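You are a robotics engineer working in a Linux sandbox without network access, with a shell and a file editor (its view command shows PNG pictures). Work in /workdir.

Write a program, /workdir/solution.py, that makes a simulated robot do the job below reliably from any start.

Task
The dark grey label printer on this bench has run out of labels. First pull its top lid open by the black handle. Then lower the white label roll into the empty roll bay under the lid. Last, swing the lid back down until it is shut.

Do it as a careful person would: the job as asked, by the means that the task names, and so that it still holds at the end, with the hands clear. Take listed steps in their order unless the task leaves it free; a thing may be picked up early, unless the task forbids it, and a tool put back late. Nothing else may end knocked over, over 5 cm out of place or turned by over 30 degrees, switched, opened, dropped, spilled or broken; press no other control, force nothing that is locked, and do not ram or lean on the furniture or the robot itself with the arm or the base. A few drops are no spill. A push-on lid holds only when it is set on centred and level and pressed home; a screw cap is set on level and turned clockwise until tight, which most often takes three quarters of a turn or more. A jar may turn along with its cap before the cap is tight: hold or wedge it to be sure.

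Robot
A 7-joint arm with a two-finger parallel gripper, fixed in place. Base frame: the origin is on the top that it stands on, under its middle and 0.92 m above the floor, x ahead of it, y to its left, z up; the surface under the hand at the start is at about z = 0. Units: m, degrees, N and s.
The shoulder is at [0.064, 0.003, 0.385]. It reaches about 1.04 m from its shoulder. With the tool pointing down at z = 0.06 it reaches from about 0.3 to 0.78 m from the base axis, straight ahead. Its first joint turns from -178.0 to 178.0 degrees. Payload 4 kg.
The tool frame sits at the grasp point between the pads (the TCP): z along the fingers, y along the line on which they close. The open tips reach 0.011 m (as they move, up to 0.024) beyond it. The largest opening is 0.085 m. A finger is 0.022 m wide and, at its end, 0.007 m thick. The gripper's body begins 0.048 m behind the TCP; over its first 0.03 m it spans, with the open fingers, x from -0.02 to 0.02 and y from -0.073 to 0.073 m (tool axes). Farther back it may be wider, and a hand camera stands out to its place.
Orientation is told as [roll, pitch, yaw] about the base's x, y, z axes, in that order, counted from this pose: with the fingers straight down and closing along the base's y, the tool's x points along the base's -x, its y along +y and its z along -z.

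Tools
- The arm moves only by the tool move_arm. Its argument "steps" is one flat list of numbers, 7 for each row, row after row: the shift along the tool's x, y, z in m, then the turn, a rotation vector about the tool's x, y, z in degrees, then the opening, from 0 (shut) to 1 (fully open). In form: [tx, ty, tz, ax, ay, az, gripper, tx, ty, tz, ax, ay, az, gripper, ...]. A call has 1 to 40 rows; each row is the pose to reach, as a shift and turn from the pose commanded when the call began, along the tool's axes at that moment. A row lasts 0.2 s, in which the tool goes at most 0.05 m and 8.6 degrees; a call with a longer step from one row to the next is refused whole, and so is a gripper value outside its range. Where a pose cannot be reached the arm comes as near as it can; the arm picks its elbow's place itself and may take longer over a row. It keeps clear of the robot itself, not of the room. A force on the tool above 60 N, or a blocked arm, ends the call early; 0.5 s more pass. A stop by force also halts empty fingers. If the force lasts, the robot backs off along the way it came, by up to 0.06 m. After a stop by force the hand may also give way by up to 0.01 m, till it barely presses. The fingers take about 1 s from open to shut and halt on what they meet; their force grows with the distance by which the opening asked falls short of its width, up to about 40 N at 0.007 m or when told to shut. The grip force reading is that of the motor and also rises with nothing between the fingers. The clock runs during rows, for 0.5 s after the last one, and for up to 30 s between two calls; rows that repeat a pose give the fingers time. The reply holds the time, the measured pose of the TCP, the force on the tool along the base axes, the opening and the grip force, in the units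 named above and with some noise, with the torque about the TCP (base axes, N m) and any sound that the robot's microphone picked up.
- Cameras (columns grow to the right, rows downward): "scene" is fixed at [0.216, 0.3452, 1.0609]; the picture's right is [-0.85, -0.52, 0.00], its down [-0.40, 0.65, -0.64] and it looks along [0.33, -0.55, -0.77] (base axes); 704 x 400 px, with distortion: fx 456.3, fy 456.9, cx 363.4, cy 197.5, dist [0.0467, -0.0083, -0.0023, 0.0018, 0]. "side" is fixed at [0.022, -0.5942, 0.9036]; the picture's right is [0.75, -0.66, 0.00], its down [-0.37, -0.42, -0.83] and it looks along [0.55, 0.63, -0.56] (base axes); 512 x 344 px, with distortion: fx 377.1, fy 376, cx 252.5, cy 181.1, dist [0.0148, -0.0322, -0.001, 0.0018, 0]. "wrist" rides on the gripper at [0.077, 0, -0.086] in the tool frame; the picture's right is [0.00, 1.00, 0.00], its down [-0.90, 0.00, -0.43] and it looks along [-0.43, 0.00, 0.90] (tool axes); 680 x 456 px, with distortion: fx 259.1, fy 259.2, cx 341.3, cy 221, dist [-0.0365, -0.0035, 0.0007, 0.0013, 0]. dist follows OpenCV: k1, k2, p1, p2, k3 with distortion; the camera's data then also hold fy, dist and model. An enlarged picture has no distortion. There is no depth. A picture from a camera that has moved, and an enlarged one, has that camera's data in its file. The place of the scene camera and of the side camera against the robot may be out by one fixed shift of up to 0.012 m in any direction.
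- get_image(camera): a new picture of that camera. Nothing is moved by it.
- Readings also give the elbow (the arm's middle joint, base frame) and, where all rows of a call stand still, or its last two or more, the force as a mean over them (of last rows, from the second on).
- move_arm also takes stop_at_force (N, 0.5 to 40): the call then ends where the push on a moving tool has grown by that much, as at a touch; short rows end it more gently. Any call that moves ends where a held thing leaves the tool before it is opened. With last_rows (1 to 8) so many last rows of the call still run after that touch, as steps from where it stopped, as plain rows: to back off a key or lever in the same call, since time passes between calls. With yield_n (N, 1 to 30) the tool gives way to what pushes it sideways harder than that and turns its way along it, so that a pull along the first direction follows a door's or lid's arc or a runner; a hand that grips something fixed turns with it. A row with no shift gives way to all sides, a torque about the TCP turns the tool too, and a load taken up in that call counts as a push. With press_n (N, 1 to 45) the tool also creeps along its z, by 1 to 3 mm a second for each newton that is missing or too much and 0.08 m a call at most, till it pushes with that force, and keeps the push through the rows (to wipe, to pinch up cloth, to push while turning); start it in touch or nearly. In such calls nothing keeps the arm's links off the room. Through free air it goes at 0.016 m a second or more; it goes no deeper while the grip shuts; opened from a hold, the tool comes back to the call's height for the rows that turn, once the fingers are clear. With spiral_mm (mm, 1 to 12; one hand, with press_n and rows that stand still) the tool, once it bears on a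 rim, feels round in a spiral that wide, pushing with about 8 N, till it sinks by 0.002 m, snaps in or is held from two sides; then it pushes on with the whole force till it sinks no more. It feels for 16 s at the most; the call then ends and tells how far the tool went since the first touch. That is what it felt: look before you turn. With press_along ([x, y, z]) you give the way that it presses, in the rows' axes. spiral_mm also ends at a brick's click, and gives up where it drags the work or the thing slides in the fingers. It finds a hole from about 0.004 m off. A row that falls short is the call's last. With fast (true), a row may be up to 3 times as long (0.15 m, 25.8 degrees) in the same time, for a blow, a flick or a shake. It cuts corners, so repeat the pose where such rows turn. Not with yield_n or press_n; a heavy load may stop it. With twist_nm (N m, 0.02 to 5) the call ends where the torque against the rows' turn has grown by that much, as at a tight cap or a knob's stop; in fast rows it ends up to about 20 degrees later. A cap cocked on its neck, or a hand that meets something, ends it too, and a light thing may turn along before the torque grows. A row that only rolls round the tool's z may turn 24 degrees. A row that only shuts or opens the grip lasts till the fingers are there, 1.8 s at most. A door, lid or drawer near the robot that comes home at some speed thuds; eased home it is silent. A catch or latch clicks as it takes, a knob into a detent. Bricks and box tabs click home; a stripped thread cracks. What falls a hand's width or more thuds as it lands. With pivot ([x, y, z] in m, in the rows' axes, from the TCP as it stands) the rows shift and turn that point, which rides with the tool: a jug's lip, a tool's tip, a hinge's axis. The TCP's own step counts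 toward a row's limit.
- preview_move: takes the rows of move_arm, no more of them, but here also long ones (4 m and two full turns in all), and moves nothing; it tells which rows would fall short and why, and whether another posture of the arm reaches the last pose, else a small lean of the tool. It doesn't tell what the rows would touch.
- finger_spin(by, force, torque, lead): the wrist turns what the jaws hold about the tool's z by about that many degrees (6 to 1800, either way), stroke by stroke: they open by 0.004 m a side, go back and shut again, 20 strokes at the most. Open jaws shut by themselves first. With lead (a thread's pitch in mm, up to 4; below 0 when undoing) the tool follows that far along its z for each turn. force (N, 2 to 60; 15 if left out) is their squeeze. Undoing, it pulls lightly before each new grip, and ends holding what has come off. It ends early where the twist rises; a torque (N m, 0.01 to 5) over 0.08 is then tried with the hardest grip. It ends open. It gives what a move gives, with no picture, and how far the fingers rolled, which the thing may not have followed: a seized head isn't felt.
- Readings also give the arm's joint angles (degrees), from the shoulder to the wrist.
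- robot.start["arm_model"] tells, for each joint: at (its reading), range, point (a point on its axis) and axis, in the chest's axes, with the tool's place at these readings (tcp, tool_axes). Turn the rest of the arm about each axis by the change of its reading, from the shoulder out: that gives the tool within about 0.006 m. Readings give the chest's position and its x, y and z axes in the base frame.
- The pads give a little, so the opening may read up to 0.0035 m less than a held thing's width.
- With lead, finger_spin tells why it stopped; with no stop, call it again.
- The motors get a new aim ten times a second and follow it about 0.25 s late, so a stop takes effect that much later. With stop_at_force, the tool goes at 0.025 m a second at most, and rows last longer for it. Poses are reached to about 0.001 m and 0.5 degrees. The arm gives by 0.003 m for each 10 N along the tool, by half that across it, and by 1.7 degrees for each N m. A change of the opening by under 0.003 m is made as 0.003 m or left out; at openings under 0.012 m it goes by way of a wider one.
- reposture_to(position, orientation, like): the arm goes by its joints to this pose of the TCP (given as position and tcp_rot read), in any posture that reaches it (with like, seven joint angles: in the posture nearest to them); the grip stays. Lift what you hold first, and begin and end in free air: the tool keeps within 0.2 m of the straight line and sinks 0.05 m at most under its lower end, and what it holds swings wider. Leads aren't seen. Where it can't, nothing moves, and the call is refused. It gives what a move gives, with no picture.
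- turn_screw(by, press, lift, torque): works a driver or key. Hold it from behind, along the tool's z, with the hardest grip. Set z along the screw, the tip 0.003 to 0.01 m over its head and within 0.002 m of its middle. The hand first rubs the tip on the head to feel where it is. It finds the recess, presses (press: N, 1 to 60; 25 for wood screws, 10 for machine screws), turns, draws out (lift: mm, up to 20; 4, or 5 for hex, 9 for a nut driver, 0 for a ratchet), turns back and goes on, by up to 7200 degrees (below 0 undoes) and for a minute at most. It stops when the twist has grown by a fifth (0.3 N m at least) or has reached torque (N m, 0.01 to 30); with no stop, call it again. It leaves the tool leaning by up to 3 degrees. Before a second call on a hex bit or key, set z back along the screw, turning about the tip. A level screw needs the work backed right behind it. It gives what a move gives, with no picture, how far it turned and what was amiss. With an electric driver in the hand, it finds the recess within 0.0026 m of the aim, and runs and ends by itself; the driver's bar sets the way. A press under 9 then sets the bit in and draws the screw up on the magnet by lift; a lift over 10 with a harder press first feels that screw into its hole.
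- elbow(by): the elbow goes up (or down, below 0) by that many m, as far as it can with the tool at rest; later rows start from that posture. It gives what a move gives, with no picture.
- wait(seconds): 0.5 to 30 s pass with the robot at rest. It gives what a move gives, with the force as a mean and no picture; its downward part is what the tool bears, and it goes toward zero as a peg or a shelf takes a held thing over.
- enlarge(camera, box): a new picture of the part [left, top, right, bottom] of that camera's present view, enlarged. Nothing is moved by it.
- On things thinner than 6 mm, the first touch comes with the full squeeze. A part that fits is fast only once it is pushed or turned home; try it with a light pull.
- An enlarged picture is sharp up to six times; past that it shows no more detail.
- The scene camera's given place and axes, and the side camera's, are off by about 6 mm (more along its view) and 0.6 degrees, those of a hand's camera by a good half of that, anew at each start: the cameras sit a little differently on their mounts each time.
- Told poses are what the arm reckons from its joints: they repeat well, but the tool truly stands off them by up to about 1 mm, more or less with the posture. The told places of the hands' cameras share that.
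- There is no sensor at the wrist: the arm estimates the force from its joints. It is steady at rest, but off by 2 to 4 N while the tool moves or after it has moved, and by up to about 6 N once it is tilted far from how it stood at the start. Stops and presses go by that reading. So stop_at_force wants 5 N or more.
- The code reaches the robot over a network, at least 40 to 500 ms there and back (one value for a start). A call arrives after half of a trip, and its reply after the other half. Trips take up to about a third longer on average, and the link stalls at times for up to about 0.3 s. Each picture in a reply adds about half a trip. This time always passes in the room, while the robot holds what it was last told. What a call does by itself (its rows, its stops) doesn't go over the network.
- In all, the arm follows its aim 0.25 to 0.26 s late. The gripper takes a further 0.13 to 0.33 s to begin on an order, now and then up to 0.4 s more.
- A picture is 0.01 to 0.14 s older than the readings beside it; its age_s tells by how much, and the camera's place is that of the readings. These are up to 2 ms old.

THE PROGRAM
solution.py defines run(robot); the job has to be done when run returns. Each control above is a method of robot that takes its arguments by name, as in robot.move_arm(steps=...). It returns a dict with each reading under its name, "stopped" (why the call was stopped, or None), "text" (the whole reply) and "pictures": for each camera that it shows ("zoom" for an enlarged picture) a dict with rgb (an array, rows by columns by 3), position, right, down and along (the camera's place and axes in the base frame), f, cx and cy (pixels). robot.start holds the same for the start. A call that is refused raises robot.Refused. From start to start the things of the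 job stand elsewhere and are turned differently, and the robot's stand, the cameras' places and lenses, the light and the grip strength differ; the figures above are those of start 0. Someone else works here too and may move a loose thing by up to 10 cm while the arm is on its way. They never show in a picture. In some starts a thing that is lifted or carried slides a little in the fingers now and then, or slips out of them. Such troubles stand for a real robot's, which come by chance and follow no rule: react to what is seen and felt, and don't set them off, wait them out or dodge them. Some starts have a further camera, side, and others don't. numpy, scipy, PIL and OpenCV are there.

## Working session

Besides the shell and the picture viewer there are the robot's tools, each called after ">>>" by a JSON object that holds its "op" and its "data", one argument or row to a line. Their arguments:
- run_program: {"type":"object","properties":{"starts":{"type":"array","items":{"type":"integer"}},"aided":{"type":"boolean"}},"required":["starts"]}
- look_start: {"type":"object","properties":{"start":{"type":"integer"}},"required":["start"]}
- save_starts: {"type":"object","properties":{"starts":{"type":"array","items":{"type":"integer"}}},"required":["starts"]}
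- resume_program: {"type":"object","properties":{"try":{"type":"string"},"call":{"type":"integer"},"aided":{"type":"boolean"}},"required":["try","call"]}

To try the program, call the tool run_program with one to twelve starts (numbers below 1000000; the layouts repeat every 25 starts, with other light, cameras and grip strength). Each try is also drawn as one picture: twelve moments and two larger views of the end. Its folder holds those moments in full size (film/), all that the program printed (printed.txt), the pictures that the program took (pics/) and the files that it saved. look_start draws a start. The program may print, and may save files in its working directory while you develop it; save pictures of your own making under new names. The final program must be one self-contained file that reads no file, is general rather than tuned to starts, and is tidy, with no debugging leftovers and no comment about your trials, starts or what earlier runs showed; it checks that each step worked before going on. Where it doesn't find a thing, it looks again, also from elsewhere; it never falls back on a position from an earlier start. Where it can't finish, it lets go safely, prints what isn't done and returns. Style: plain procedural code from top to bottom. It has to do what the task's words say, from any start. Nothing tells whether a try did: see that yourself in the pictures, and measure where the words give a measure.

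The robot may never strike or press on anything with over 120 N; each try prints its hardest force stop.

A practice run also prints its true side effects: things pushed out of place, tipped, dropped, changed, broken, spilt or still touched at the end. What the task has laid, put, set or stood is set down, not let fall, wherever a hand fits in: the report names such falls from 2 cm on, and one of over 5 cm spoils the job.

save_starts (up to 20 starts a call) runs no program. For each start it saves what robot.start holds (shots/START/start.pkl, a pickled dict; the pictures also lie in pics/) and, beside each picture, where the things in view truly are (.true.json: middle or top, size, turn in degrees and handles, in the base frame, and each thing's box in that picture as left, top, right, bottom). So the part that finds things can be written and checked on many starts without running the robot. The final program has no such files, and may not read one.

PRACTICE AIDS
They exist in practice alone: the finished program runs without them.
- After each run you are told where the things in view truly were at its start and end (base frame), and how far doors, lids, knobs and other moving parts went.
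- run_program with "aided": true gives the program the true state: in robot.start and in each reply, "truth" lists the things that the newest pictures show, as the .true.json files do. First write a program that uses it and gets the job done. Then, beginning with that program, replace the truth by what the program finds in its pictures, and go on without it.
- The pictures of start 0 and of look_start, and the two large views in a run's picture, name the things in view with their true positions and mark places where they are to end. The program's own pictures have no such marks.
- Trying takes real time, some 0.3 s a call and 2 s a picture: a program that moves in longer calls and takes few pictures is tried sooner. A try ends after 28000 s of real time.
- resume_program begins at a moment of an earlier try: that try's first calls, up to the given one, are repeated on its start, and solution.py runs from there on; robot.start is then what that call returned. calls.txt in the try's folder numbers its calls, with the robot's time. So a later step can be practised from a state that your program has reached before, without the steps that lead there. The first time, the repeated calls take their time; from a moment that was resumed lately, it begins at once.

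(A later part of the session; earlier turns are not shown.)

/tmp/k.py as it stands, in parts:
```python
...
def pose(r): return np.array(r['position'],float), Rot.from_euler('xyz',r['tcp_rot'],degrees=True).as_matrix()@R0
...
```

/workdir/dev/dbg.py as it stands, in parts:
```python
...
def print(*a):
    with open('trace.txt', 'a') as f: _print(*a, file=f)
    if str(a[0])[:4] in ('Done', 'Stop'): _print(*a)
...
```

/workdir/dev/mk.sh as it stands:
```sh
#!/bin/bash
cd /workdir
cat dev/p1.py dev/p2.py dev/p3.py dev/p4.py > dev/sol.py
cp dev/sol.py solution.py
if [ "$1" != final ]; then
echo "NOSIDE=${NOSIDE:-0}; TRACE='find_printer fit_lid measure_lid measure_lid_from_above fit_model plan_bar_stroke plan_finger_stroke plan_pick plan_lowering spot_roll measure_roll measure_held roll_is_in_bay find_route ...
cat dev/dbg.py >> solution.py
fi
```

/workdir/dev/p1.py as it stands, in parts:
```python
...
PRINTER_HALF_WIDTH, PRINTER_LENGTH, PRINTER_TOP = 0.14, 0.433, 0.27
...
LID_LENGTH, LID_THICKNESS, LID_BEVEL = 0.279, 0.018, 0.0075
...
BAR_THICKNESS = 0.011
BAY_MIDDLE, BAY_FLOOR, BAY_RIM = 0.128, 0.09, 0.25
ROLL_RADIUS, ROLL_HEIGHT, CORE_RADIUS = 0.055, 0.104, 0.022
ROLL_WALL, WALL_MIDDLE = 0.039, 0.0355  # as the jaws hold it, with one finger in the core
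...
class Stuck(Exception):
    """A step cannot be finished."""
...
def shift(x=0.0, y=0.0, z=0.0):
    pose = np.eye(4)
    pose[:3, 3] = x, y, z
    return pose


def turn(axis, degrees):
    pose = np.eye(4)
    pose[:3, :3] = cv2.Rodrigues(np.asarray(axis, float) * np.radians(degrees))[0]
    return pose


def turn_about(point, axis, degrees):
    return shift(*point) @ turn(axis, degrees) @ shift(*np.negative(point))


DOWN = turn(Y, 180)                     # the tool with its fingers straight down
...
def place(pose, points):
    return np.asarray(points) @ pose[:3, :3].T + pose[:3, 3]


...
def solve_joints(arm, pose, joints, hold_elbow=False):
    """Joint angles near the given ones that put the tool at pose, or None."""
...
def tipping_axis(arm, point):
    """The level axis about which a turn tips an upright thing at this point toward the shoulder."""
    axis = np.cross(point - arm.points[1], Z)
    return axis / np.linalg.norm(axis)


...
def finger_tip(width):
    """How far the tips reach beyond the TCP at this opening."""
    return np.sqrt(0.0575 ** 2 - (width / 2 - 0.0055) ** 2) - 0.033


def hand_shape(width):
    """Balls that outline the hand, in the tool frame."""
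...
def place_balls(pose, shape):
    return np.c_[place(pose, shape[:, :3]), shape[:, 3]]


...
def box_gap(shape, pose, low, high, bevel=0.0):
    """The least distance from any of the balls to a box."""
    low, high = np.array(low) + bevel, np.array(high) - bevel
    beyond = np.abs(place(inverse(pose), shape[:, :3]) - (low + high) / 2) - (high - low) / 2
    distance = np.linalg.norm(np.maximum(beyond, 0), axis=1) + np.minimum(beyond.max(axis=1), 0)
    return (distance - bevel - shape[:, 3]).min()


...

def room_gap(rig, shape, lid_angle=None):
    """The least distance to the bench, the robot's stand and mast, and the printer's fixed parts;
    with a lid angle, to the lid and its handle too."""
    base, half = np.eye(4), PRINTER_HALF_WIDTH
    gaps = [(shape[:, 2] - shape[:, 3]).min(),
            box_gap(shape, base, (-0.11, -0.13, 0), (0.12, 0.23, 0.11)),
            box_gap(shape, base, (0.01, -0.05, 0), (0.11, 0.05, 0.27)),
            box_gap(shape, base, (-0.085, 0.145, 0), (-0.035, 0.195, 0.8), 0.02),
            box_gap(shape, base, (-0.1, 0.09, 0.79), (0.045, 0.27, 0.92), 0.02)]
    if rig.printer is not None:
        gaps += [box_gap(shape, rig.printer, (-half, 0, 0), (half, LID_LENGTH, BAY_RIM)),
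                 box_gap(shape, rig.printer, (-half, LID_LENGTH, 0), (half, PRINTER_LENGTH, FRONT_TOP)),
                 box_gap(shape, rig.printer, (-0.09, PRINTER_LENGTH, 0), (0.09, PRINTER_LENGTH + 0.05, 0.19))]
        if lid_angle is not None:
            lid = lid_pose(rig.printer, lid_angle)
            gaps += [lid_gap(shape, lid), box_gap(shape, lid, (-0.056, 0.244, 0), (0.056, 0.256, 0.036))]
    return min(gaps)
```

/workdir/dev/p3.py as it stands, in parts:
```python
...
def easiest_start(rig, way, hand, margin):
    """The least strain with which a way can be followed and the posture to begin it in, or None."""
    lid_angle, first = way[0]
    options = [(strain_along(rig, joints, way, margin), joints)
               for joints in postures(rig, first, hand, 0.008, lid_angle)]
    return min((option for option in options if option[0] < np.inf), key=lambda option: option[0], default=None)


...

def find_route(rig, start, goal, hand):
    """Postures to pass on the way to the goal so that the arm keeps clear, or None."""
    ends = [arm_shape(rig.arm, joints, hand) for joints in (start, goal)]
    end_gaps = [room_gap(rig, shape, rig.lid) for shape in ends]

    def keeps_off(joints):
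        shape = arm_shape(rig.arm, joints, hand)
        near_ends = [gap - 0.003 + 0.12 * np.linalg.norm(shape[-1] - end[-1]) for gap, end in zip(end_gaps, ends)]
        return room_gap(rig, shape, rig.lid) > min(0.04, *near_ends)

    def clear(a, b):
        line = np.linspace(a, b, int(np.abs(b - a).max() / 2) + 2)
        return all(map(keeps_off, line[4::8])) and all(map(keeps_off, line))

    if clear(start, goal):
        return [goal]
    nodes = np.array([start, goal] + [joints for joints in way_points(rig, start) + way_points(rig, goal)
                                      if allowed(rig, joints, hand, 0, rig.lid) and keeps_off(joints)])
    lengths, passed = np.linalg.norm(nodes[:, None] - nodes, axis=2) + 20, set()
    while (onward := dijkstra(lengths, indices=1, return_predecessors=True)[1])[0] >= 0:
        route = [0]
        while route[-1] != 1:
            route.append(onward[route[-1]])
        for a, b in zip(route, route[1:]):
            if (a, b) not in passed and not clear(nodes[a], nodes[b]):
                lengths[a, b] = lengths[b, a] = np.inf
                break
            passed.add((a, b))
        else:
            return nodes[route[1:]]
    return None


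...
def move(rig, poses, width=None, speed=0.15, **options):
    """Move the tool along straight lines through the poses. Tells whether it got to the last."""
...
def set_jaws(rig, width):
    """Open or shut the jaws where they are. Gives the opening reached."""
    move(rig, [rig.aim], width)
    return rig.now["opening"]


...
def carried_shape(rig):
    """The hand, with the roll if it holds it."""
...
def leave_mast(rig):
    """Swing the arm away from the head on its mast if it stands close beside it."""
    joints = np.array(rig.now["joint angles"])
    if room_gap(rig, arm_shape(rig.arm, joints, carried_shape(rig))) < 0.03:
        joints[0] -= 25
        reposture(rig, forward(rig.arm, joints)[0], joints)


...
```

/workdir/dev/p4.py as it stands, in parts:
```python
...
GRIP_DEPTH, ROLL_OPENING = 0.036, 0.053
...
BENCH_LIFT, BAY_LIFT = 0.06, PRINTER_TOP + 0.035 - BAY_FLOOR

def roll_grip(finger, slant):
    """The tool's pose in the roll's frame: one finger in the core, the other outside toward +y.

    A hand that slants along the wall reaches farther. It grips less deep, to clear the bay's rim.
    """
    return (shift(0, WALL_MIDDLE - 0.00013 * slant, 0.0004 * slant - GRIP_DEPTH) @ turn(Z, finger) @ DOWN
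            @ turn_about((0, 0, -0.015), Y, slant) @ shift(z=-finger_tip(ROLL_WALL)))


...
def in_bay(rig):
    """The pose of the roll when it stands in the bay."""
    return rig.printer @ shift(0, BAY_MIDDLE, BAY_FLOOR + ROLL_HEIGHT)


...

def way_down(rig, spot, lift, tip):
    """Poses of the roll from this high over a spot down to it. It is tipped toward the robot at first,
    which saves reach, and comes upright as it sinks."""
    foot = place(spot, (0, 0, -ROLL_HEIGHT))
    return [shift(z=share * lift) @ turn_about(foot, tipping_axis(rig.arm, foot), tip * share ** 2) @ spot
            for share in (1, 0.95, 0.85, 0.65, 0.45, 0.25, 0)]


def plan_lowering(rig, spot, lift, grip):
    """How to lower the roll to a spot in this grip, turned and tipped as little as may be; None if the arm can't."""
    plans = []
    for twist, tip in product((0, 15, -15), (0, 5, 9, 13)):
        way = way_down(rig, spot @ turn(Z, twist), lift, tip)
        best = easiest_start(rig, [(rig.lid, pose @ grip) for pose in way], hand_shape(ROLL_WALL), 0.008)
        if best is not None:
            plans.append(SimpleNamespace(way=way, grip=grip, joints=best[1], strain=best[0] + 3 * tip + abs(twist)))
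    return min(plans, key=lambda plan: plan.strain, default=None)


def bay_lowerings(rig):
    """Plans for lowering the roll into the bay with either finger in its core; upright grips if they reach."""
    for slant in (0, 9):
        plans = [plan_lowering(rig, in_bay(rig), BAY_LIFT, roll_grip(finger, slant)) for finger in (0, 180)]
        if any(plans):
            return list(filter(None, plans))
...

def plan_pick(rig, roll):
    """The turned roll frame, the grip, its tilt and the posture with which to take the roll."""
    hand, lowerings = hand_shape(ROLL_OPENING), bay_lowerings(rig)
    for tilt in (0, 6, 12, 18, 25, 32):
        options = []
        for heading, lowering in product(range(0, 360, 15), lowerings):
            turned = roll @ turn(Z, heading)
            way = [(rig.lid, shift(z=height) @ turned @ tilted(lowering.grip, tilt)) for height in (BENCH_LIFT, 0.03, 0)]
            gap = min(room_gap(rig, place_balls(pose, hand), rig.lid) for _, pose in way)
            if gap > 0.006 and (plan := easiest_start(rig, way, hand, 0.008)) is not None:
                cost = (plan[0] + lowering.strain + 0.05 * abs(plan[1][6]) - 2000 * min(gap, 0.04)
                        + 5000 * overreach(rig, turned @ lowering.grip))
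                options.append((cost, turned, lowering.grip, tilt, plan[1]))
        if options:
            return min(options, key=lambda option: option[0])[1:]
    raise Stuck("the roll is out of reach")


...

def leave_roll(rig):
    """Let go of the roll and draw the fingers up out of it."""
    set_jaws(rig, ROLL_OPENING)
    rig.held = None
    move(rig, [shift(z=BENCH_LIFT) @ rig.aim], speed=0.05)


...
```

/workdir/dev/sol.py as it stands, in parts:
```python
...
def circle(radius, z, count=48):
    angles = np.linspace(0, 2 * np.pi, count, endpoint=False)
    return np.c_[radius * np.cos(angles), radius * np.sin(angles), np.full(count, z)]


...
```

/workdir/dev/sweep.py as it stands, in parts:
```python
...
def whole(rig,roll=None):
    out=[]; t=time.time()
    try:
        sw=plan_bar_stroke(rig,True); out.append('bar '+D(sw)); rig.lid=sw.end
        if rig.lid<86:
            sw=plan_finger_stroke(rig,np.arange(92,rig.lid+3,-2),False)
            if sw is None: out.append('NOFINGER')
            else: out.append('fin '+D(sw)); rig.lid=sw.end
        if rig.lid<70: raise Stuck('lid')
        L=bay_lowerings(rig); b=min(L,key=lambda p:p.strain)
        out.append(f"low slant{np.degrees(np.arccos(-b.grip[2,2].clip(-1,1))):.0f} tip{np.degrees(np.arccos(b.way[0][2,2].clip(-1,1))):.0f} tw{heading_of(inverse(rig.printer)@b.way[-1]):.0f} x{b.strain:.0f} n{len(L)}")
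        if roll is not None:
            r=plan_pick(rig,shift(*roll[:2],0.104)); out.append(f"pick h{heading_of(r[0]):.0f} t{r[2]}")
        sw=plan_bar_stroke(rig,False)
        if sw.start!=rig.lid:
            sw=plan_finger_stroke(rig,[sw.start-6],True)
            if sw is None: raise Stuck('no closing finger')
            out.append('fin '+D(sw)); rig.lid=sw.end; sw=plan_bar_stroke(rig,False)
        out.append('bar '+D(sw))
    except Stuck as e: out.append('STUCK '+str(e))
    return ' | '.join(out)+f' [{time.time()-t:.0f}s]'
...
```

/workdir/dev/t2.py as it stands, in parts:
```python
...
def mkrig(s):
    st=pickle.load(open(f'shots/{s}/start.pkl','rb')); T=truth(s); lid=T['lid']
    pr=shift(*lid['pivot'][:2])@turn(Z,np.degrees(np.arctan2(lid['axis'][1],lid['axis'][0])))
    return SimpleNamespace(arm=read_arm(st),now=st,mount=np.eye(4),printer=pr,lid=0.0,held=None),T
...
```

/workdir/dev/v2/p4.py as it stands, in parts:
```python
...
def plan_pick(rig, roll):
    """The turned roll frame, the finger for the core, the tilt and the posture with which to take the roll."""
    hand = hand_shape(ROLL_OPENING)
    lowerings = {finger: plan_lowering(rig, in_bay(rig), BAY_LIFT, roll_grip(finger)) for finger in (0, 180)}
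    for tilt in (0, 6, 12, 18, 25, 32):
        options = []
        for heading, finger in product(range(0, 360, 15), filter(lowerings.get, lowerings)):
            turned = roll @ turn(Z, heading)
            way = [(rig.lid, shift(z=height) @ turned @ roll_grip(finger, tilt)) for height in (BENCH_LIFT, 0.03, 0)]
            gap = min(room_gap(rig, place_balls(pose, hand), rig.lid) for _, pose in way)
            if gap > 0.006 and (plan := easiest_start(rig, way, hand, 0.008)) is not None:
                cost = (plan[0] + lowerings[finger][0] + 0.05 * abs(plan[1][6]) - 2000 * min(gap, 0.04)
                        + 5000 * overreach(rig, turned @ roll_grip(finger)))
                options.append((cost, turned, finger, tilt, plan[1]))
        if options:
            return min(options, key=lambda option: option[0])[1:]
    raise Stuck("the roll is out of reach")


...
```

```bash
cd /workdir; mkdir -p dev/v3; cp dev/p[1-4].py dev/v3/; python3 - <<'E'
def sub(f,old,new):
    s=open(f).read(); assert s.count(old)==1,(f,old,s.count(old)); open(f,'w').write(s.replace(old,new))
p1,p3,p4='dev/p1.py','dev/p3.py','dev/p4.py'
sub(p1,"BAY_MIDDLE, BAY_FLOOR, BAY_RIM = 0.128, 0.09, 0.25","BAY_MIDDLE, BAY_HALF_WIDTH, BAY_FLOOR, BAY_RIM = 0.128, 0.061, 0.09, 0.25")
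sub(p1,'''def room_gap(rig,''','''def bay_side_gap(shape, printer):
    return min(box_gap(shape, printer, (low, 0, 0), (high, LID_LENGTH, BAY_RIM))
               for low, high in ((-PRINTER_HALF_WIDTH, -BAY_HALF_WIDTH), (BAY_HALF_WIDTH, PRINTER_HALF_WIDTH)))


def room_gap(rig,''')
sub(p3,'''def find_route(rig, start, goal, hand):
    """Postures to pass on the way to the goal so that the arm keeps clear, or None."""''','''def find_route(rig, start, goal, hand, margin):
    """Postures to pass on the way to the goal so that the arm keeps clear by the margin, or None.
    Near its two ends the way may be as tight as they are."""''')
sub(p3,"min(0.04, *near_ends)","min(margin, *near_ends)")
sub(p3,"return [goal]\n","return [goal]\n")
sub(p3,"return nodes[route[1:]]","return list(nodes[route[1:]])")
sub(p3,'''    joints = np.array(rig.now["joint angles"])
    route = find_route(rig, joints, goal, carried_shape(rig))
''','''    joints, hand = np.array(rig.now["joint angles"]), carried_shape(rig)
    route = find_route(rig, joints, goal, hand, 0.04) or find_route(rig, joints, goal, hand, 0.02)
''')
sub(p4,'''def roll_grip(finger, slant):
    """The tool's pose in the roll's frame: one finger in the core, the other outside toward +y.

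    A hand that slants along the wall reaches farther. It grips less deep, to clear the bay's rim.
    """
    return (shift(0, WALL_MIDDLE - 0.00013 * slant, 0.0004 * slant - GRIP_DEPTH) @ turn(Z, finger) @ DOWN
            @ turn_about((0, 0, -0.015), Y, slant) @ shift(z=-finger_tip(ROLL_WALL)))
''','''def roll_grip(finger):
    """The tool's pose in the roll's frame: one finger in the core, the other outside toward +y."""
    return shift(0, WALL_MIDDLE, finger_tip(ROLL_WALL) - GRIP_DEPTH) @ turn(Z, finger) @ DOWN
''')
s=open(p4).read()
a=s.index("def way_down("); b=s.index("def plan_pick(")
s=s[:a]+'''def way_down(rig, spot, lift, tip):
    """Poses of the roll from this high over a spot down to it. Tipping it toward the robot saves reach; less of
    that is needed as it sinks. Its foot is kept over the spot at first, and in the end the part that is gripped."""
    axis, way = tipping_axis(rig.arm, spot[:3, 3]), []
    for share in (1, 0.95, 0.85, 0.65, 0.45, 0.25, 0.12, 0):
        pivot = place(spot, (0, 0, -np.interp(share, (0, 0.75), (GRIP_DEPTH, ROLL_HEIGHT))))
        way.append(shift(z=share * lift) @ turn_about(pivot, axis, max(tip - 8 * (1 - share), 0)) @ spot)
    return way


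def plan_lowering(rig, spot, lift, grip):
    """How to lower the roll to a spot in this grip, turned and tipped as little as may be; None if the arm can't."""
    hand, plans = hand_shape(ROLL_OPENING), []
    for twist, tip in product((0, 15, -15), (0, 4, 8, 11, 13, 15, 17)):
        way = way_down(rig, spot @ turn(Z, twist), lift, tip)
        best = easiest_start(rig, [(rig.lid, pose @ grip) for pose in way], hand, 0.008)
        if best is not None:
            squeeze = max(0.003 - bay_side_gap(place_balls(way[-1] @ grip, hand), rig.printer), 0)
            plans.append(SimpleNamespace(way=way, grip=grip, joints=best[1],
                                         strain=best[0] + 4 * tip + abs(twist) + 10000 * squeeze))
    return min(plans, key=lambda plan: plan.strain, default=None)


'''+s[b:]
open(p4,'w').write(s)
sub(p4,'''    hand, lowerings = hand_shape(ROLL_OPENING), bay_lowerings(rig)
''','''    hand = hand_shape(ROLL_OPENING)
    lowerings = list(filter(None, (plan_lowering(rig, in_bay(rig), BAY_LIFT, roll_grip(side)) for side in (0, 180))))
    if not lowerings:
        raise Stuck("the bay is out of reach")
''')
sub(p4,'''        leave_roll(rig)
    move(rig, [pose for pose in way[::-1] if pose[2, 3] > rig.aim[2, 3]], speed=0.1)
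''','''        set_jaws(rig, ROLL_OPENING)
        rig.held = None
    move(rig, [pose for pose in way[::-1] if pose[2, 3] > rig.aim[2, 3]], speed=0.06)
''')
sub('dev/sweep.py',"L=bay_lowerings(rig); b=min(L,key=lambda p:p.strain)","L=list(filter(None,(plan_lowering(rig,in_bay(rig),BAY_LIFT,roll_grip(f)) for f in (0,180))))\n        if not L: raise Stuck('bay')\n        b=min(L,key=lambda p:p.strain)")
E
dev/mk.sh; diff <(sed -n '/^def roll_grip/,/^def tilted/p' dev/v2/p4.py) <(sed -n '/^def roll_grip/,/^def tilted/p' dev/p4.py)
cat > dev/l1.py <<'E'
import sys; sys.path.insert(0,'dev')
from t2 import *
np.set_printoptions(precision=1,suppress=True,linewidth=200)
rig,T=mkrig(14); rig.lid=91
hand=hand_shape(ROLL_OPENING)
rim=np.vstack([np.c_[circle(ROLL_RADIUS,z,96),np.zeros(96)] for z in np.linspace(0,-ROLL_HEIGHT,27)])
for f in (0,180):
  for twist in (0,15,-15):
    for tip in (11,13,15,17):
        way=way_down(rig,in_bay(rig)@turn(Z,twist),BAY_LIFT,tip); g=roll_grip(f)
        best=easiest_start(rig,[(91,p@g) for p in way],hand,0.008)
        if best is None: continue
        q=best[1]; qs=[]
        for p in way: q=solve_joints(rig.arm,p@g,q); qs.append(q)
        print(f,twist,tip,round(best[0]),'elbow',np.array(qs)[:,3].round(),'hand',np.array([1000*bay_side_gap(place_balls(p@g,hand),rig.printer) for p in way[4:]]),'roll',np.array([1000*bay_side_gap(place_balls(p,rim),rig.printer) for p in way[2:]]))
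  t=time.time(); p=plan_lowering(rig,in_bay(rig),BAY_LIFT,roll_grip(f)); print('->',p.strain,time.time()-t)
E
python3 dev/l1.py
```

```text
1c1
< def roll_grip(finger, tilt=0.0):
---
> def roll_grip(finger):
3,4c3
<     return (shift(0, WALL_MIDDLE, 0.0007 * tilt - GRIP_DEPTH) @ turn(X, -tilt)
<             @ turn(Z, finger) @ DOWN @ shift(z=-finger_tip(ROLL_WALL)))
---
>     return shift(0, WALL_MIDDLE, finger_tip(ROLL_WALL) - GRIP_DEPTH) @ turn(Z, finger) @ DOWN
7,199c6
< def in_bay(rig):
<     """The pose of the roll when it stands in the bay."""
<     return rig.printer @ shift(0, BAY_MIDDLE, BAY_FLOOR + ROLL_HEIGHT)
< 
< 
< def overreach(rig, pose):
<     """How much too far out the tool would be for lifting the roll."""
<     return max(np.linalg.norm(pose[:2, 3] - rig.arm.points[1, :2]) - LIFTING_REACH, 0.0)
< 
< 
< def spot_roll(view, near=(0, 0), within=1.1):
<     """The pose of the standing roll that shows best in a view, roughly; or None."""
<     found = [(score, top) for score, top in guess_rolls(view, ROLL_HEIGHT, near, within) if score > 0.55]
<     return shift(*max(found, key=lambda pair: pair[0])[1]) if found else None
< 
< 
< def measure_roll(view, expected):
<     """The pose of the roll if it stands near the expected one, or None."""
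<     rough = spot_roll(view, expected[:2, 3], 0.25)
<     roll, _, share = fit_model([view], ROLL_MODEL, expected if rough is None else rough, (0.01, 0.01, 0.001, 0, 0, 0))
<     return roll if share > 0.6 else None
< 
< 
< def find_roll(rig):
<     """Look for the roll where it last stood, if it has been seen, and then all round."""
<     for rough in chain([rig.roll], map(spot_roll, look_around(rig))):
<         view = None if rough is None else look_at(rig, rough[:3, 3], 0.25, nearest_first(rig, range(0, 360, 30)))
<         roll = None if view is None else measure_roll(view, rough)
<         if roll is not None:
<             return roll
<     raise Stuck("the roll was not found")
< 
< 
< def plan_lowering(rig, spot, lift, grip):
<     """The strain and the posture from which the roll can be lowered to a spot in this grip, or None."""
<     way = [(rig.lid, shift(z=height) @ spot @ grip) for height in np.linspace(lift, 0, 5)]
<     return easiest_start(rig, way, hand_shape(ROLL_WALL), 0.008)
< 
< 
< def plan_pick(rig, roll):
<     """The turned roll frame, the finger for the core, the tilt and the posture with which to take the roll."""
<     hand = hand_shape(ROLL_OPENING)
<     lowerings = {finger: plan_lowering(rig, in_bay(rig), BAY_LIFT, roll_grip(finger)) for finger in (0, 180)}
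<     for tilt in (0, 6, 12, 18, 25, 32):
<         options = []
<         for heading, finger in product(range(0, 360, 15), filter(lowerings.get, lowerings)):
<             turned = roll @ turn(Z, heading)
<             way = [(rig.lid, shift(z=height) @ turned @ roll_grip(finger, tilt)) for height in (BENCH_LIFT, 0.03, 0)]
<             gap = min(room_gap(rig, place_balls(pose, hand), rig.lid) for _, pose in way)
<             if gap > 0.006 and (plan := easiest_start(rig, way, hand, 0.008)) is not None:
<                 cost = (plan[0] + lowerings[finger][0] + 0.05 * abs(plan[1][6]) - 2000 * min(gap, 0.04)
<                         + 5000 * overreach(rig, turned @ roll_grip(finger)))
<                 options.append((cost, turned, finger, tilt, plan[1]))
<         if options:
<             return min(options, key=lambda option: option[0])[1:]
<     raise Stuck("the roll is out of reach")
< 
< 
< def reach_roll(rig):
<     """Bring the open jaws over the roll, following it if it has been moved. Gives the finger and tilt, or None."""
<     roll = find_roll(rig)
<     for _ in range(4):
<         rig.roll, finger, tilt, joints = plan_pick(rig, roll)
<         if not travel(rig, shift(z=BENCH_LIFT) @ rig.roll @ roll_grip(finger, tilt), joints):
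<             return None
<         roll = measure_roll(look(rig), rig.roll)
<         if roll is None:
<             return None
<         if np.linalg.norm(roll[:3, 3] - rig.roll[:3, 3]) < 0.008:
<             rig.roll[:3, 3] = roll[:3, 3]
<             return finger, tilt
<     return None
< 
< 
< def draw_in(rig, finger):
<     """Slide the gripped roll over the bench to where the arm can lift it."""
<     upright = rig.roll @ roll_grip(finger)
<     inward = np.r_[rig.arm.points[1, :2] - upright[:2, 3], 0]
<     inward *= (overreach(rig, upright) + 0.015) / np.linalg.norm(inward)
<     for swing in (0, 25, -25, 45, -45):
<         nearer = shift(*place(turn(Z, swing), inward) / np.cos(np.radians(swing))) @ rig.roll
<         if room_gap(rig, place_balls(nearer, np.c_[circle(ROLL_RADIUS, 0), np.zeros(48)])) > 0.015:
<             rig.roll = nearer
<             move(rig, [shift(z=rig.aim[2, 3] - upright[2, 3]) @ nearer @ roll_grip(finger)], stop_at_force=20)
<             return
< 
< 
< def holds_roll(rig):
<     return grips(rig, ROLL_WALL, 0.008)
< 
< 
< def measure_held(rig):
<     """Look how the roll sits in the hand. Tells whether it is still there."""
<     view = look(rig)
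<     tool = tool_pose(rig.now)
<     roll, _, share = fit_model([view], ROLL_MODEL, tool @ rig.held, (0.005, 0.005, 0.008, 6, 6, 0))
<     if not holds_roll(rig):
<         rig.held = None
<     elif share > 0.5:
<         rig.held = inverse(tool) @ roll
<     return rig.held is not None
< 
< 
< def leave_roll(rig):
<     """Let go of the roll and draw the fingers up out of it."""
<     set_jaws(rig, ROLL_OPENING)
<     rig.held = None
<     move(rig, [shift(z=BENCH_LIFT) @ rig.aim], speed=0.05)
< 
< 
< def pick_roll(rig):
<     """Take the roll by its wall and lift it a little. Tells whether it is held."""
<     set_jaws(rig, ROLL_OPENING)
<     if (hold := reach_roll(rig)) is None:
<         return False
<     finger, tilt = hold
<     grasp = rig.roll @ roll_grip(finger, tilt)
<     if move(rig, [shift(z=GRIP_DEPTH + 0.01) @ grasp]) and move(rig, [grasp], stop_at_force=8):
<         set_jaws(rig, 0)
<     if holds_roll(rig) and overreach(rig, rig.roll @ roll_grip(finger)) > 0:
<         draw_in(rig, finger)
<     elif holds_roll(rig):
<         rig.held = inverse(roll_grip(finger))
<         move(rig, [shift(z=BENCH_LIFT) @ grasp], speed=0.06)
<         if measure_held(rig):
<             return True
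<     leave_roll(rig)
<     return False
< 
< 
< def set_down(rig, spot, lift):
<     """Carry the roll to this high over a spot, lower it till it stands there and let go.
<     Where it meets something on the way down, it is lifted again."""
<     plan = plan_lowering(rig, spot, lift, inverse(rig.held))
<     arrived = plan is not None and travel(rig, shift(z=lift) @ spot @ inverse(rig.held), plan[1])
<     if not measure_held(rig) or not arrived:
<         return
<     standing = spot @ inverse(rig.held)
<     move(rig, [shift(z=lift - sunk) @ standing for sunk in (0.01, 0.03)], speed=0.05)
<     move(rig, [shift(z=-0.008) @ standing], stop_at_force=10)
<     if not holds_roll(rig) or rig.now["position"][2] < standing[2, 3] + 0.015:
<         leave_roll(rig)
<     move(rig, [shift(z=lift) @ standing], speed=0.1)
< 
< 
< def shows_roll_at(view, spot):
<     if view is None:
<         return False
<     roll, _, share = fit_model([view], ROLL_MODEL, spot, (0.005, 0.01, 0.01, 0, 0, 0))
<     return share > 0.5 and np.linalg.norm(roll[:3, 3] - spot[:3, 3]) < 0.02
< 
< 
< def roll_is_in_bay(rig):
<     """Look into the bay from where the hand is, and again from above if the roll doesn't show."""
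<     spot, headings = in_bay(rig), nearest_first(rig, heading_of(rig.printer) + np.array([0, 180]))
<     return shows_roll_at(look(rig), spot) or shows_roll_at(look_at(rig, spot[:3, 3], 0.4, headings), spot)
< 
< 
< def load_roll(rig):
<     for _ in range(8):
<         if rig.held is not None or pick_roll(rig):
<             set_down(rig, in_bay(rig), BAY_LIFT)
<             if rig.held is None and roll_is_in_bay(rig):
<                 return
<     raise Stuck("the roll did not get into the bay")
< 
< 
< # ---------------------------------------------------------------- the job
< 
< def let_go(rig):
<     """Stand a held roll back where it was taken or, failing that, on what lies below it."""
<     if rig.held is not None:
<         set_down(rig, rig.roll, BENCH_LIFT)
<     if rig.held is not None:
<         move(rig, [shift(z=-rig.aim[2, 3]) @ rig.aim], stop_at_force=10)
<         leave_roll(rig)
< 
< 
< def run(robot):
<     start = robot.start
<     rig = SimpleNamespace(robot=robot, now=start, aim=tool_pose(start), width=FULL_OPENING, arm=read_arm(start),
<                           fixed_cameras=[name for name in start["pictures"] if name != "wrist"],
<                           mount=np.eye(4), printer=None, lid=0.0, roll=None, held=None)
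<     steps = [("find the printer", find_printer), ("open the lid", open_lid),
<              ("put the roll in the bay", load_roll), ("shut the lid", shut_lid)]
<     for index, (_, step) in enumerate(steps):
<         try:
<             step(rig)
<         except (Stuck, robot.Refused) as reason:
<             print(f"Stopped: {reason}. Not done: {', '.join(name for name, _ in steps[index:])}.")
<             let_go(rig)
<             return
<     print("Done: the roll stands in the bay and the lid is shut.")
---
> def tilted(grip, tilt):
0 0 17 69 elbow [32. 33. 34. 35. 34. 32. 31. 28.] hand [41.1 34.7 17.8 -6. ] roll [11.3  1.9 -2.4 -4.1 -3.  -3.9]
0 15 13 67 elbow [15. 17. 20. 22. 22. 20. 18. 15.] hand [26.6 16.7 13.9  0.3] roll [13.6  3.3  0.1 -0.7  0.4  0.3]
0 15 15 40 elbow [27. 28. 30. 32. 31. 29. 27. 25.] hand [25.3 13.8 10.6 -3.3] roll [12.3  2.4 -1.3 -2.4 -1.3 -1.8]
0 15 17 40 elbow [35. 36. 38. 39. 38. 36. 35. 33.] hand [24.1 10.9  7.6 -7. ] roll [11.3  1.9 -2.4 -4.1 -3.  -3.9]
0 -15 17 74 elbow [23. 25. 27. 28. 27. 24. 22. 19.] hand [42.  29.7 19.5 -4.6] roll [11.3  1.9 -2.4 -4.1 -3.  -3.9]
-> 160.8684300023394 0.1403484344482422
180 0 15 19 elbow [20. 22. 24. 26. 25. 23. 21. 18.] hand [42.5 37.3 28.5  3.9] roll [12.3  2.4 -1.3 -2.4 -1.3 -1.8]
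180 0 17 0 elbow [30. 31. 33. 34. 33. 31. 29. 27.] hand [41.1 34.7 26.1  1.6] roll [11.3  1.9 -2.4 -4.1 -3.  -3.9]
180 15 13 27 elbow [15. 17. 20. 22. 22. 20. 18. 15.] hand [26.6 16.7 13.9  5.5] roll [13.6  3.3  0.1 -0.7  0.4  0.3]
180 15 15 0 elbow [27. 28. 30. 32. 31. 29. 27. 25.] hand [25.3 13.8 10.6  3.1] roll [12.3  2.4 -1.3 -2.4 -1.3 -1.8]
180 15 17 0 elbow [35. 36. 38. 39. 38. 36. 35. 33.] hand [24.1 10.9  7.6  0.6] roll [11.3  1.9 -2.4 -4.1 -3.  -3.9]
180 -15 17 13 elbow [24. 25. 27. 29. 28. 25. 23. 20.] hand [42.  29.7 26.2  4.4] roll [11.3  1.9 -2.4 -4.1 -3.  -3.9]
-> 75.05906138209559 0.24317598342895508
```

>>> {"op": "run_program", "data": {
  "starts": [14,39,64,89,114,139,6,31,11,4],
  "aided": true
}}

```text
start 14: the program ran to its end; ended at 173 s after 70 calls; force stops 0; side effects: none; picture: runs/033_start14/film.png
truly, at the start (base frame, m): invoice label printer lid middle [0.657, 0.474, 0.261], turned to -0.0 degrees (shut 0.0, open 100.0); label roll middle [0.395, 0.136, 0.052], turned -39.0 degrees
truly, at the end (base frame, m): invoice label printer lid middle [0.657, 0.474, 0.261], turned to -0.0 degrees (shut 0.0, open 100.0); label roll middle [0.663, 0.466, 0.142], turned -22.0 degrees
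truly, parts that move: invoice label printer lid turns from 0 (shut) to 100 (open) degrees: -0 at the start, -0 to 90.7 on the way, -0 at the end; invoice label printer print button slides from 0 (shut) to 4 (open) mm: -0 at the start, -0 to -0 on the way, -0 at the end; invoice label printer power switch turns from 0 (shut) to 90 (open) degrees: -0 at the start, -0 to -0 on the way, -0 at the end
Done: the roll stands in the bay and the lid is shut.

start 39: the program ran to its end; ended at 165 s after 69 calls; force stops 0; side effects: none; picture: runs/033_start39/film.png
truly, at the start (base frame, m): invoice label printer lid middle [0.657, 0.474, 0.261], turned to -0.0 degrees (shut 0.0, open 100.0); label roll middle [0.395, 0.136, 0.052], turned -39.0 degrees
truly, at the end (base frame, m): invoice label printer lid middle [0.657, 0.474, 0.261], turned to -0.0 degrees (shut 0.0, open 100.0); label roll middle [0.665, 0.465, 0.142], turned -24.0 degrees
truly, parts that move: invoice label printer lid turns from 0 (shut) to 100 (open) degrees: -0 at the start, -0 to 91 on the way, -0 at the end; invoice label printer print button slides from 0 (shut) to 4 (open) mm: -0 at the start, -0 to -0 on the way, -0 at the end; invoice label printer power switch turns from 0 (shut) to 90 (open) degrees: -0 at the start, -0 to -0 on the way, -0 at the end
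Done: the roll stands in the bay and the lid is shut.

start 64: the program ran to its end; ended at 184 s after 76 calls; force stops 0; side effects: none; picture: runs/033_start64/film.png
truly, at the start (base frame, m): invoice label printer lid middle [0.658, 0.474, 0.261], turned to -0.0 degrees (shut 0.0, open 100.0); label roll middle [0.395, 0.136, 0.052], turned -39.0 degrees
truly, at the end (base frame, m): invoice label printer lid middle [0.658, 0.474, 0.261], turned to -0.0 degrees (shut 0.0, open 100.0); label roll middle [0.663, 0.464, 0.142], turned -21.0 degrees
truly, parts that move: invoice label printer lid turns from 0 (shut) to 100 (open) degrees: -0 at the start, -0 to 91.5 on the way, -0 at the end; invoice label printer print button slides from 0 (shut) to 4 (open) mm: -0 at the start, -0 to -0 on the way, -0 at the end; invoice label printer power switch turns from 0 (shut) to 90 (open) degrees: -0 at the start, -0 to -0 on the way, -0 at the end
Done: the roll stands in the bay and the lid is shut.

start 89: the program ran to its end; ended at 172 s after 69 calls; force stops 0; side effects: none; picture: runs/033_start89/film.png
truly, at the start (base frame, m): invoice label printer lid middle [0.658, 0.474, 0.261], turned to -0.0 degrees (shut 0.0, open 100.0); label roll middle [0.395, 0.136, 0.052], turned -39.0 degrees
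truly, at the end (base frame, m): invoice label printer lid middle [0.658, 0.474, 0.261], turned to -0.0 degrees (shut 0.0, open 100.0); label roll middle [0.664, 0.465, 0.142], turned -22.0 degrees
truly, parts that move: invoice label printer lid turns from 0 (shut) to 100 (open) degrees: -0 at the start, -0 to 89.2 on the way, -0 at the end
Done: the roll stands in the bay and the lid is shut.

start 114: the program ran to its end; ended at 156 s after 68 calls; force stops 0; side effects: none; picture: runs/033_start114/film.png
truly, at the start (base frame, m): invoice label printer lid middle [0.657, 0.474, 0.261], turned to -0.0 degrees (shut 0.0, open 100.0); label roll middle [0.395, 0.136, 0.052], turned -39.0 degrees
truly, at the end (base frame, m): invoice label printer lid middle [0.657, 0.474, 0.261], turned to -0.0 degrees (shut 0.0, open 100.0); label roll middle [0.662, 0.465, 0.142], turned -23.0 degrees
truly, parts that move: invoice label printer lid turns from 0 (shut) to 100 (open) degrees: -0 at the start, -0 to 89.2 on the way, -0 at the end; invoice label printer print button slides from 0 (shut) to 4 (open) mm: -0 at the start, -0 to -0 on the way, -0 at the end; invoice label printer power switch turns from 0 (shut) to 90 (open) degrees: -0 at the start, -0 to -0 on the way, -0 at the end
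Done: the roll stands in the bay and the lid is shut.

start 139: the program ran to its end; ended at 171 s after 70 calls; force stops 0; side effects: none; picture: runs/033_start139/film.png
truly, at the start (base frame, m): invoice label printer lid middle [0.658, 0.474, 0.261], turned to -0.0 degrees (shut 0.0, open 100.0); label roll middle [0.395, 0.136, 0.052], turned -39.0 degrees
truly, at the end (base frame, m): invoice label printer lid middle [0.658, 0.474, 0.261], turned to -0.0 degrees (shut 0.0, open 100.0); label roll middle [0.664, 0.466, 0.142], turned -22.0 degrees
truly, parts that move: invoice label printer lid turns from 0 (shut) to 100 (open) degrees: -0 at the start, -0 to 91.4 on the way, -0 at the end
Done: the roll stands in the bay and the lid is shut.

start 6: the program ran to its end; ended at 241 s after 96 calls; force stops 0; side effects: none; picture: runs/033_start6/film.png
truly, at the start (base frame, m): invoice label printer lid middle [0.516, -0.233, 0.261], turned to -0.0 degrees (shut 0.0, open 100.0); label roll middle [0.008, -0.814, 0.052], turned -9.0 degrees
truly, at the end (base frame, m): invoice label printer lid middle [0.516, -0.233, 0.261], turned to -0.0 degrees (shut 0.0, open 100.0); label roll middle [0.524, -0.242, 0.142], turned -9.0 degrees
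truly, parts that move: invoice label printer lid turns from 0 (shut) to 100 (open) degrees: -0 at the start, -0 to 90.6 on the way, -0 at the end
Done: the roll stands in the bay and the lid is shut.

start 31: the program ran to its end; ended at 251 s after 96 calls; force stops 0; side effects: none; picture: runs/033_start31/film.png
truly, at the start (base frame, m): invoice label printer lid middle [0.516, -0.233, 0.261], turned to -0.0 degrees (shut 0.0, open 100.0); label roll middle [0.008, -0.814, 0.052], turned -9.0 degrees
truly, at the end (base frame, m): invoice label printer lid middle [0.516, -0.233, 0.261], turned to -0.0 degrees (shut 0.0, open 100.0); label roll middle [0.523, -0.24, 0.142], turned 81.0 degrees
truly, parts that move: invoice label printer lid turns from 0 (shut) to 100 (open) degrees: -0 at the start, -0 to 90.8 on the way, -0 at the end
Done: the roll stands in the bay and the lid is shut.

start 11: the program ran to its end; ended at 231 s after 102 calls; force stops 0; side effects: none; picture: runs/033_start11/film.png
truly, at the start (base frame, m): invoice label printer lid middle [0.304, 0.516, 0.261], turned to -0.0 degrees (shut 0.0, open 100.0); label roll middle [0.837, -0.06, 0.052], turned -60.0 degrees
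truly, at the end (base frame, m): invoice label printer lid middle [0.304, 0.516, 0.261], turned to -0.0 degrees (shut 0.0, open 100.0); label roll middle [0.313, 0.524, 0.142], turned -58.0 degrees
truly, parts that move: invoice label printer lid turns from 0 (shut) to 100 (open) degrees: -0 at the start, -0 to 91.2 on the way, -0 at the end; invoice label printer print button slides from 0 (shut) to 4 (open) mm: -0 at the start, -0 to -0 on the way, -0 at the end; invoice label printer power switch turns from 0 (shut) to 90 (open) degrees: -0 at the start, -0 to -0 on the way, -0 at the end
Done: the roll stands in the bay and the lid is shut.

start 4: the program ran to its end; ended at 163 s after 66 calls; force stops 0; side effects: none; picture: runs/033_start4/film.png
truly, at the start (base frame, m): invoice label printer lid middle [0.657, 0.191, 0.261], turned to -0.0 degrees (shut 0.0, open 100.0); label roll middle [0.515, -0.106, 0.052], turned 125.0 degrees
truly, at the end (base frame, m): invoice label printer lid middle [0.657, 0.191, 0.261], turned to -0.0 degrees (shut 0.0, open 100.0); label roll middle [0.666, 0.183, 0.142], turned -174.0 degrees
truly, parts that move: invoice label printer lid turns from 0 (shut) to 100 (open) degrees: -0 at the start, -0 to 87.6 on the way, -0 at the end
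Done: the roll stands in the bay and the lid is shut.
```

```bash
cd /workdir; python3 dev/sum.py 'runs/033*' | cut -c1-700; for s in 14 39 64 89 114 139; do echo; grep -A9 "^# plan_lowering" $(find runs/033_start$s -name trace.txt) | grep -E "^[0-9]+ move_a|plan_low" | tail -6 | cut -c1-300; done
```

```text
033_start4 | find_route=None | P err -0.8,0.3,0.8,-0.01° | lid 87.5:87.7(0.86) | lid -0.0:0.0(0.77,hi) | grip -13 -12 -11 -14 -13 -13 -13 -13 -13 | sh .00 .97 .91 .96 .82
033_start6 | P err -0.4,2.4,-0.5,0.55° | find_route=None | lid 69.5:69.9(0.64) | lid 90.6:90.7(0.65) | drawn | lid 63.9:64.0(0.81) | lid -0.0:0.0(0.69,hi) | grip -5 -2 -14 -14 -14 -14 -14 -14 -14 -14 -13 | sh .00 .99 .00 .98 .88 .90 .79
033_start11 | find_route=None | P err -0.4,-0.2,0.7,0.07° | lid 65.7:65.6(0.57) | lid 91.0:91.1(0.65) | drawn | lid 60.6:60.6(0.83) | lid -0.0:0.3(0.81,hi) | grip -9 -7 -14 -14 -14 -14 -11 -10 -12 -7 | sh .00 .99 .00 .97 .93 .94 .80
033_start14 | P err 0.1,0.9,0.1,-0.04° | lid 90.7:90.8(0.76) | lid -0.0:0.0(0.81,hi) | grip -14 -14 -13 -14 -14 -15/8° -17/17° -17/17° -17/16° -15/6° | sh .00 .91 .88 .90 .00
033_start31 | P err 0.3,0.1,-0.1,0.20° | find_route=None | lid 69.8:69.9(0.62) | lid 90.8:90.7(0.80) | drawn | lid 64.0:64.3(0.84) | lid -0.0:0.3(0.94,hi) | grip -5 -3 -14 -13 -14 -14 -15 -14 -15 -14 | sh .00 .89 .00 .82 .90 .90 .79
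033_start39 | P err 1.3,1.1,0.3,0.06° | lid 90.9:90.9(0.75) | lid -0.0:0.0(0.81,hi) | grip -13 -9 -9 -10 -10 -11/8° -12/16° -13/16° -12/15° -6/7° | sh .00 .96 .91 .94 .00
033_start64 | P err -0.4,-0.5,0.5,-0.34° | lid 91.5:91.2(0.69) | lid -0.0:0.0(0.89,hi) | grip -13 -14 -13 -14 -13 -14/8° -16/17° -17/17° -16/16° -14/10° -14/15° -15/15° -16/16° -15/7° | sh .00 .97 .96 .97 .96 .00
033_start89 | find_route=None | P err 0.7,2.1,-0.9,0.13° | lid 89.2:89.0(0.72) | lid -0.0:0.0(0.77,hi) | grip -15 -10 -9 -10 -10 -10 -12/8° -13/17° -15/17° -14/16° -12/7° | sh .00 .78 .91 .93 .00
033_start114 | P err 1.8,2.1,-0.1,0.12° | lid 89.2:89.0(0.73) | lid -0.0:0.0(0.90,hi) | grip -14 -11 -10 -11 -11 -13/8° -12/16° -12/16° -11/7° | sh .00 .91 .90 .86 .00
033_start139 | P err -0.5,0.2,1.0,-0.04° | lid 91.4:91.5(0.73) | lid -0.0:0.0(0.79,hi) | grip -14 -13 -14 -14 -14/8° -16/17° -16/16° -15/6° | sh .00 .88 .94 .94 .00

# plan_lowering -> {'way': 'pose[  0.6472   0.4521   0.4064   1.8829 -13.4796  59.693 ]', 'grip': 'pose[  0.       0.0355  -0.0132   0.     180.       0.    ]', 'joints': '[40, 59, 0, 15, 1, 94, -160]', 'strain': '163.563'}
# plan_lowering -> {'way': 'pose[  0.6444   0.4499   0.4056   2.1724 -15.5526  59.6044]', 'grip': 'pose[   0.        0.0355   -0.0132 -180.        0.        0.    ]', 'joints': '[40, 54, 0, 27, 1, 85, 20]', 'strain': '75.393'}
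38 move_a t93.4 p[0.3773, 0.1666, 0.1357] r[0.1, -0.1, -150.1] F[-0.5, 1.3, -0.5] op0.0538/0.0 q[27, 34, -1, 123, 2, 23, 1]
39 move_a t96.1 p[0.3769, 0.1667, 0.0901] r[0.1, -0.1, -150.1] F[0.1, 1.0, -1.0] op0.0538/0.0 q[27, 41, -1, 124, 2, 15, 0]
40 move_a t98.1 p[0.3773, 0.1668, 0.0903] r[0.1, 0.0, -150.1] F[-0.3, 1.4, -0.5] op0.0384/33.1 q[27, 41, -1, 124, 2, 15, 0] TRUE roll ([0.394, 0.136, 0.052], 0, -40.0)
# plan_lowering -> {'way': 'pose[  0.6416   0.4478   0.4046   4.6469 -16.811   44.623 ]', 'grip': 'pose[  0.0002   0.0361  -0.012  179.4566  -0.      -0.1477]', 'joints': '[41, 52, 0, 30, 1, 81, 4]', 'strain': '69.289'}

# plan_lowering -> {'way': 'pose[  0.6482   0.4522   0.4066   1.8607 -13.4847  59.7879]', 'grip': 'pose[  0.       0.0355  -0.0132   0.     180.       0.    ]', 'joints': '[40, 59, 0, 13, 1, 94, -160]', 'strain': '166.267'}
# plan_lowering -> {'way': 'pose[  0.6454   0.45     0.4057   2.1468 -15.5585  59.6991]', 'grip': 'pose[   0.        0.0355   -0.0132 -180.        0.        0.    ]', 'joints': '[40, 54, 0, 26, 1, 85, 20]', 'strain': '76.564'}
37 move_a t89.5 p[0.3769, 0.1671, 0.1355] r[0.2, -0.2, -150.1] F[-1.5, -0.8, 1.9] op0.0536/0.0 q[28, 34, 0, 123, 1, 23, 1]
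38 move_a t92.1 p[0.3764, 0.1669, 0.0902] r[0.2, -0.1, -150.1] F[0.6, -0.7, 2.2] op0.0536/0.1 q[28, 41, 0, 124, 1, 15, 1]
39 move_a t93.9 p[0.3762, 0.1669, 0.0906] r[0.2, 0.0, -150.0] F[2.3, -1.0, 0.7] op0.0384/30.6 q[28, 41, 0, 124, 1, 15, 1] TRUE roll ([0.394, 0.136, 0.052], 0, -39.0)
# plan_lowering -> {'way': 'pose[  0.6427   0.4479   0.4047   4.6193 -16.8206  44.7176]', 'grip': 'pose[  0.0009   0.035   -0.0081 178.8918  -0.       0.3512]', 'joints': '[41, 52, 0, 29, 2, 81, 4]', 'strain': '68.051'}

# plan_lowering -> {'way': 'pose[  0.6426   0.4469   0.405    4.6748 -16.7971  44.3268]', 'grip': 'pose[  -0.0002    0.0342   -0.0117 -179.5816    0.       -0.0274]', 'joints': '[40, 52, 0, 29, 0, 81, 5]', 'strain': '68.075'}
# plan_lowering -> {'way': 'pose[  0.6455   0.4497   0.405    4.6852 -16.7942  44.3268]', 'grip': 'pose[   0.0001    0.034    -0.0119 -179.5572   -0.0008   -0.2477]', 'joints': '[40, 53, 0, 27, 0, 82, 5]', 'strain': '72.610'}
56 move_a t129.6 p[0.6247, 0.4774, 0.3615] r[2.3, 17.4, -134.8] F[-0.6, 0.6, -6.1] op0.0384/40.6 q[40, 52, -1, 36, 2, 75, 4] TRUE roll ([0.658, 0.458, 0.325], 16, -25.0)
57 move_a t137.9 p[0.6389, 0.4876, 0.1863] r[1.7, 10.5, -135.5] F[-1.1, 0.3, -5.3] op0.0384/40.7 q[40, 68, -1, 32, 2, 70, 3] STOP stopped in row 9: the force on the tool changed by as much as was asked; the commanded pose now lies on the ro TRUE roll ([0.668, 0.465, 0.149], 7, -25.0)
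58 move_a t140.0 p[0.639, 0.4876, 0.1852] r[1.7, 10.5, -135.5] F[0.9, 0.0, -1.4] op0.0532/0.1 q[40, 68, -1, 32, 2, 70, 3] TRUE roll ([0.663, 0.464, 0.142], 0, -21.0)
59 move_a t144.7 p[0.6238, 0.4763, 0.3912] r[1.9, 18.4, -135.2] F[-0.4, 0.3, -3.4] op0.0532/0.1 q[40, 51, -2, 32, 2, 78, 4]

# plan_lowering -> {'way': 'pose[  0.6484   0.4532   0.4055   1.7865 -13.4964  59.8653]', 'grip': 'pose[  0.       0.0355  -0.0132   0.     180.       0.    ]', 'joints': '[40, 60, 0, 13, 1, 95, -160]', 'strain': '169.570'}
# plan_lowering -> {'way': 'pose[  0.6456   0.451    0.4046   2.0612 -15.5719  59.7764]', 'grip': 'pose[   0.        0.0355   -0.0132 -180.        0.        0.    ]', 'joints': '[40, 54, 0, 26, 1, 85, 20]', 'strain': '77.748'}
38 move_a t96.8 p[0.377, 0.1684, 0.1348] r[0.1, -0.2, -150.0] F[-1.2, -2.5, -2.1] op0.0537/0.1 q[28, 34, 0, 123, 0, 23, 2]
39 move_a t99.5 p[0.3765, 0.1683, 0.0884] r[0.1, -0.2, -150.0] F[-0.9, -2.9, -0.1] op0.0537/0.0 q[28, 41, 0, 124, 0, 15, 2]
40 move_a t101.5 p[0.3769, 0.1678, 0.0888] r[0.1, -0.1, -150.1] F[-0.3, -2.9, 0.2] op0.0385/34.5 q[28, 41, 0, 124, 0, 15, 2] TRUE roll ([0.394, 0.136, 0.052], 0, -39.0)
# plan_lowering -> {'way': 'pose[  0.6429   0.4489   0.4036   4.5269 -16.8473  44.7947]', 'grip': 'pose[  0.0004   0.0349  -0.0067 178.947   -0.       0.0386]', 'joints': '[41, 52, 0, 29, 2, 82, 4]', 'strain': '68.039'}

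# plan_lowering -> {'way': 'pose[  0.6459   0.4508   0.4053   2.1664 -15.5573  59.7622]', 'grip': 'pose[   0.        0.0355   -0.0132 -180.        0.        0.    ]', 'joints': '[40, 54, 0, 25, 1, 85, 20]', 'strain': '77.999'}
37 move_a t87.0 p[0.3773, 0.1678, 0.1352] r[0.1, -0.1, -149.9] F[-1.3, -0.7, 2.0] op0.0536/0.1 q[27, 34, -1, 123, 2, 23, 1]
38 move_a t89.4 p[0.3766, 0.1673, 0.0895] r[0.1, -0.2, -150.0] F[-2.3, 0.2, 2.4] op0.0536/0.0 q[27, 41, 0, 124, 2, 16, 0]
39 move_a t91.3 p[0.3769, 0.1669, 0.0899] r[0.1, -0.1, -150.0] F[-2.1, -0.1, 2.4] op0.0384/23.1 q[27, 41, -1, 124, 2, 16, 1] TRUE roll ([0.394, 0.136, 0.052], 0, -39.0)
# plan_lowering -> {'way': 'pose[  0.6431   0.4487   0.4043   4.6406 -16.816   44.7806]', 'grip': 'pose[  0.0007   0.0357  -0.0089 178.6474  -0.      -0.0543]', 'joints': '[41, 53, 0, 28, 2, 82, 4]', 'strain': '68.049'}
49 move_a t106.8 p[0.6207, 0.4771, 0.3659] r[3.1, 16.6, -134.6] F[-0.7, -1.6, -4.3] op0.0384/23.7 q[41, 52, 0, 34, 2, 77, 4] TRUE roll ([0.655, 0.458, 0.326], 16, -27.0)

# plan_lowering -> {'way': 'pose[  0.6448   0.4492   0.4064   2.1542 -15.5551  59.604 ]', 'grip': 'pose[   0.        0.0355   -0.0132 -180.        0.        0.    ]', 'joints': '[40, 54, 0, 26, 1, 85, 20]', 'strain': '75.623'}
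38 move_a t93.3 p[0.3771, 0.167, 0.1363] r[-0.2, -0.1, -150.0] F[0.3, 0.4, 2.6] op0.0536/0.2 q[27, 34, -1, 123, 1, 24, 2]
39 move_a t95.8 p[0.377, 0.1667, 0.0903] r[-0.2, -0.1, -150.0] F[0.1, -0.4, 2.4] op0.0536/0.0 q[27, 41, -1, 124, 1, 15, 1]
40 move_a t97.9 p[0.3773, 0.1665, 0.0904] r[-0.1, 0.0, -150.0] F[1.2, 0.5, 2.5] op0.0384/41.1 q[27, 41, -1, 124, 1, 15, 1] TRUE roll ([0.394, 0.136, 0.052], 0, -40.0)
# plan_lowering -> {'way': 'pose[  0.642    0.4471   0.4054   4.6272 -16.8164  44.6226]', 'grip': 'pose[  -0.        0.0347   -0.0122 -179.8414    0.       -0.1587]', 'joints': '[40, 52, 0, 30, 1, 81, 5]', 'strain': '73.187'}
50 move_a t115.8 p[0.6215, 0.4756, 0.3607] r[1.7, 15.7, -134.7] F[0.5, 0.2, -5.0] op0.0384/40.9 q[40, 54, -1, 32, 1, 78, 4] TRUE roll ([0.654, 0.457, 0.325], 16, -25.0)
```

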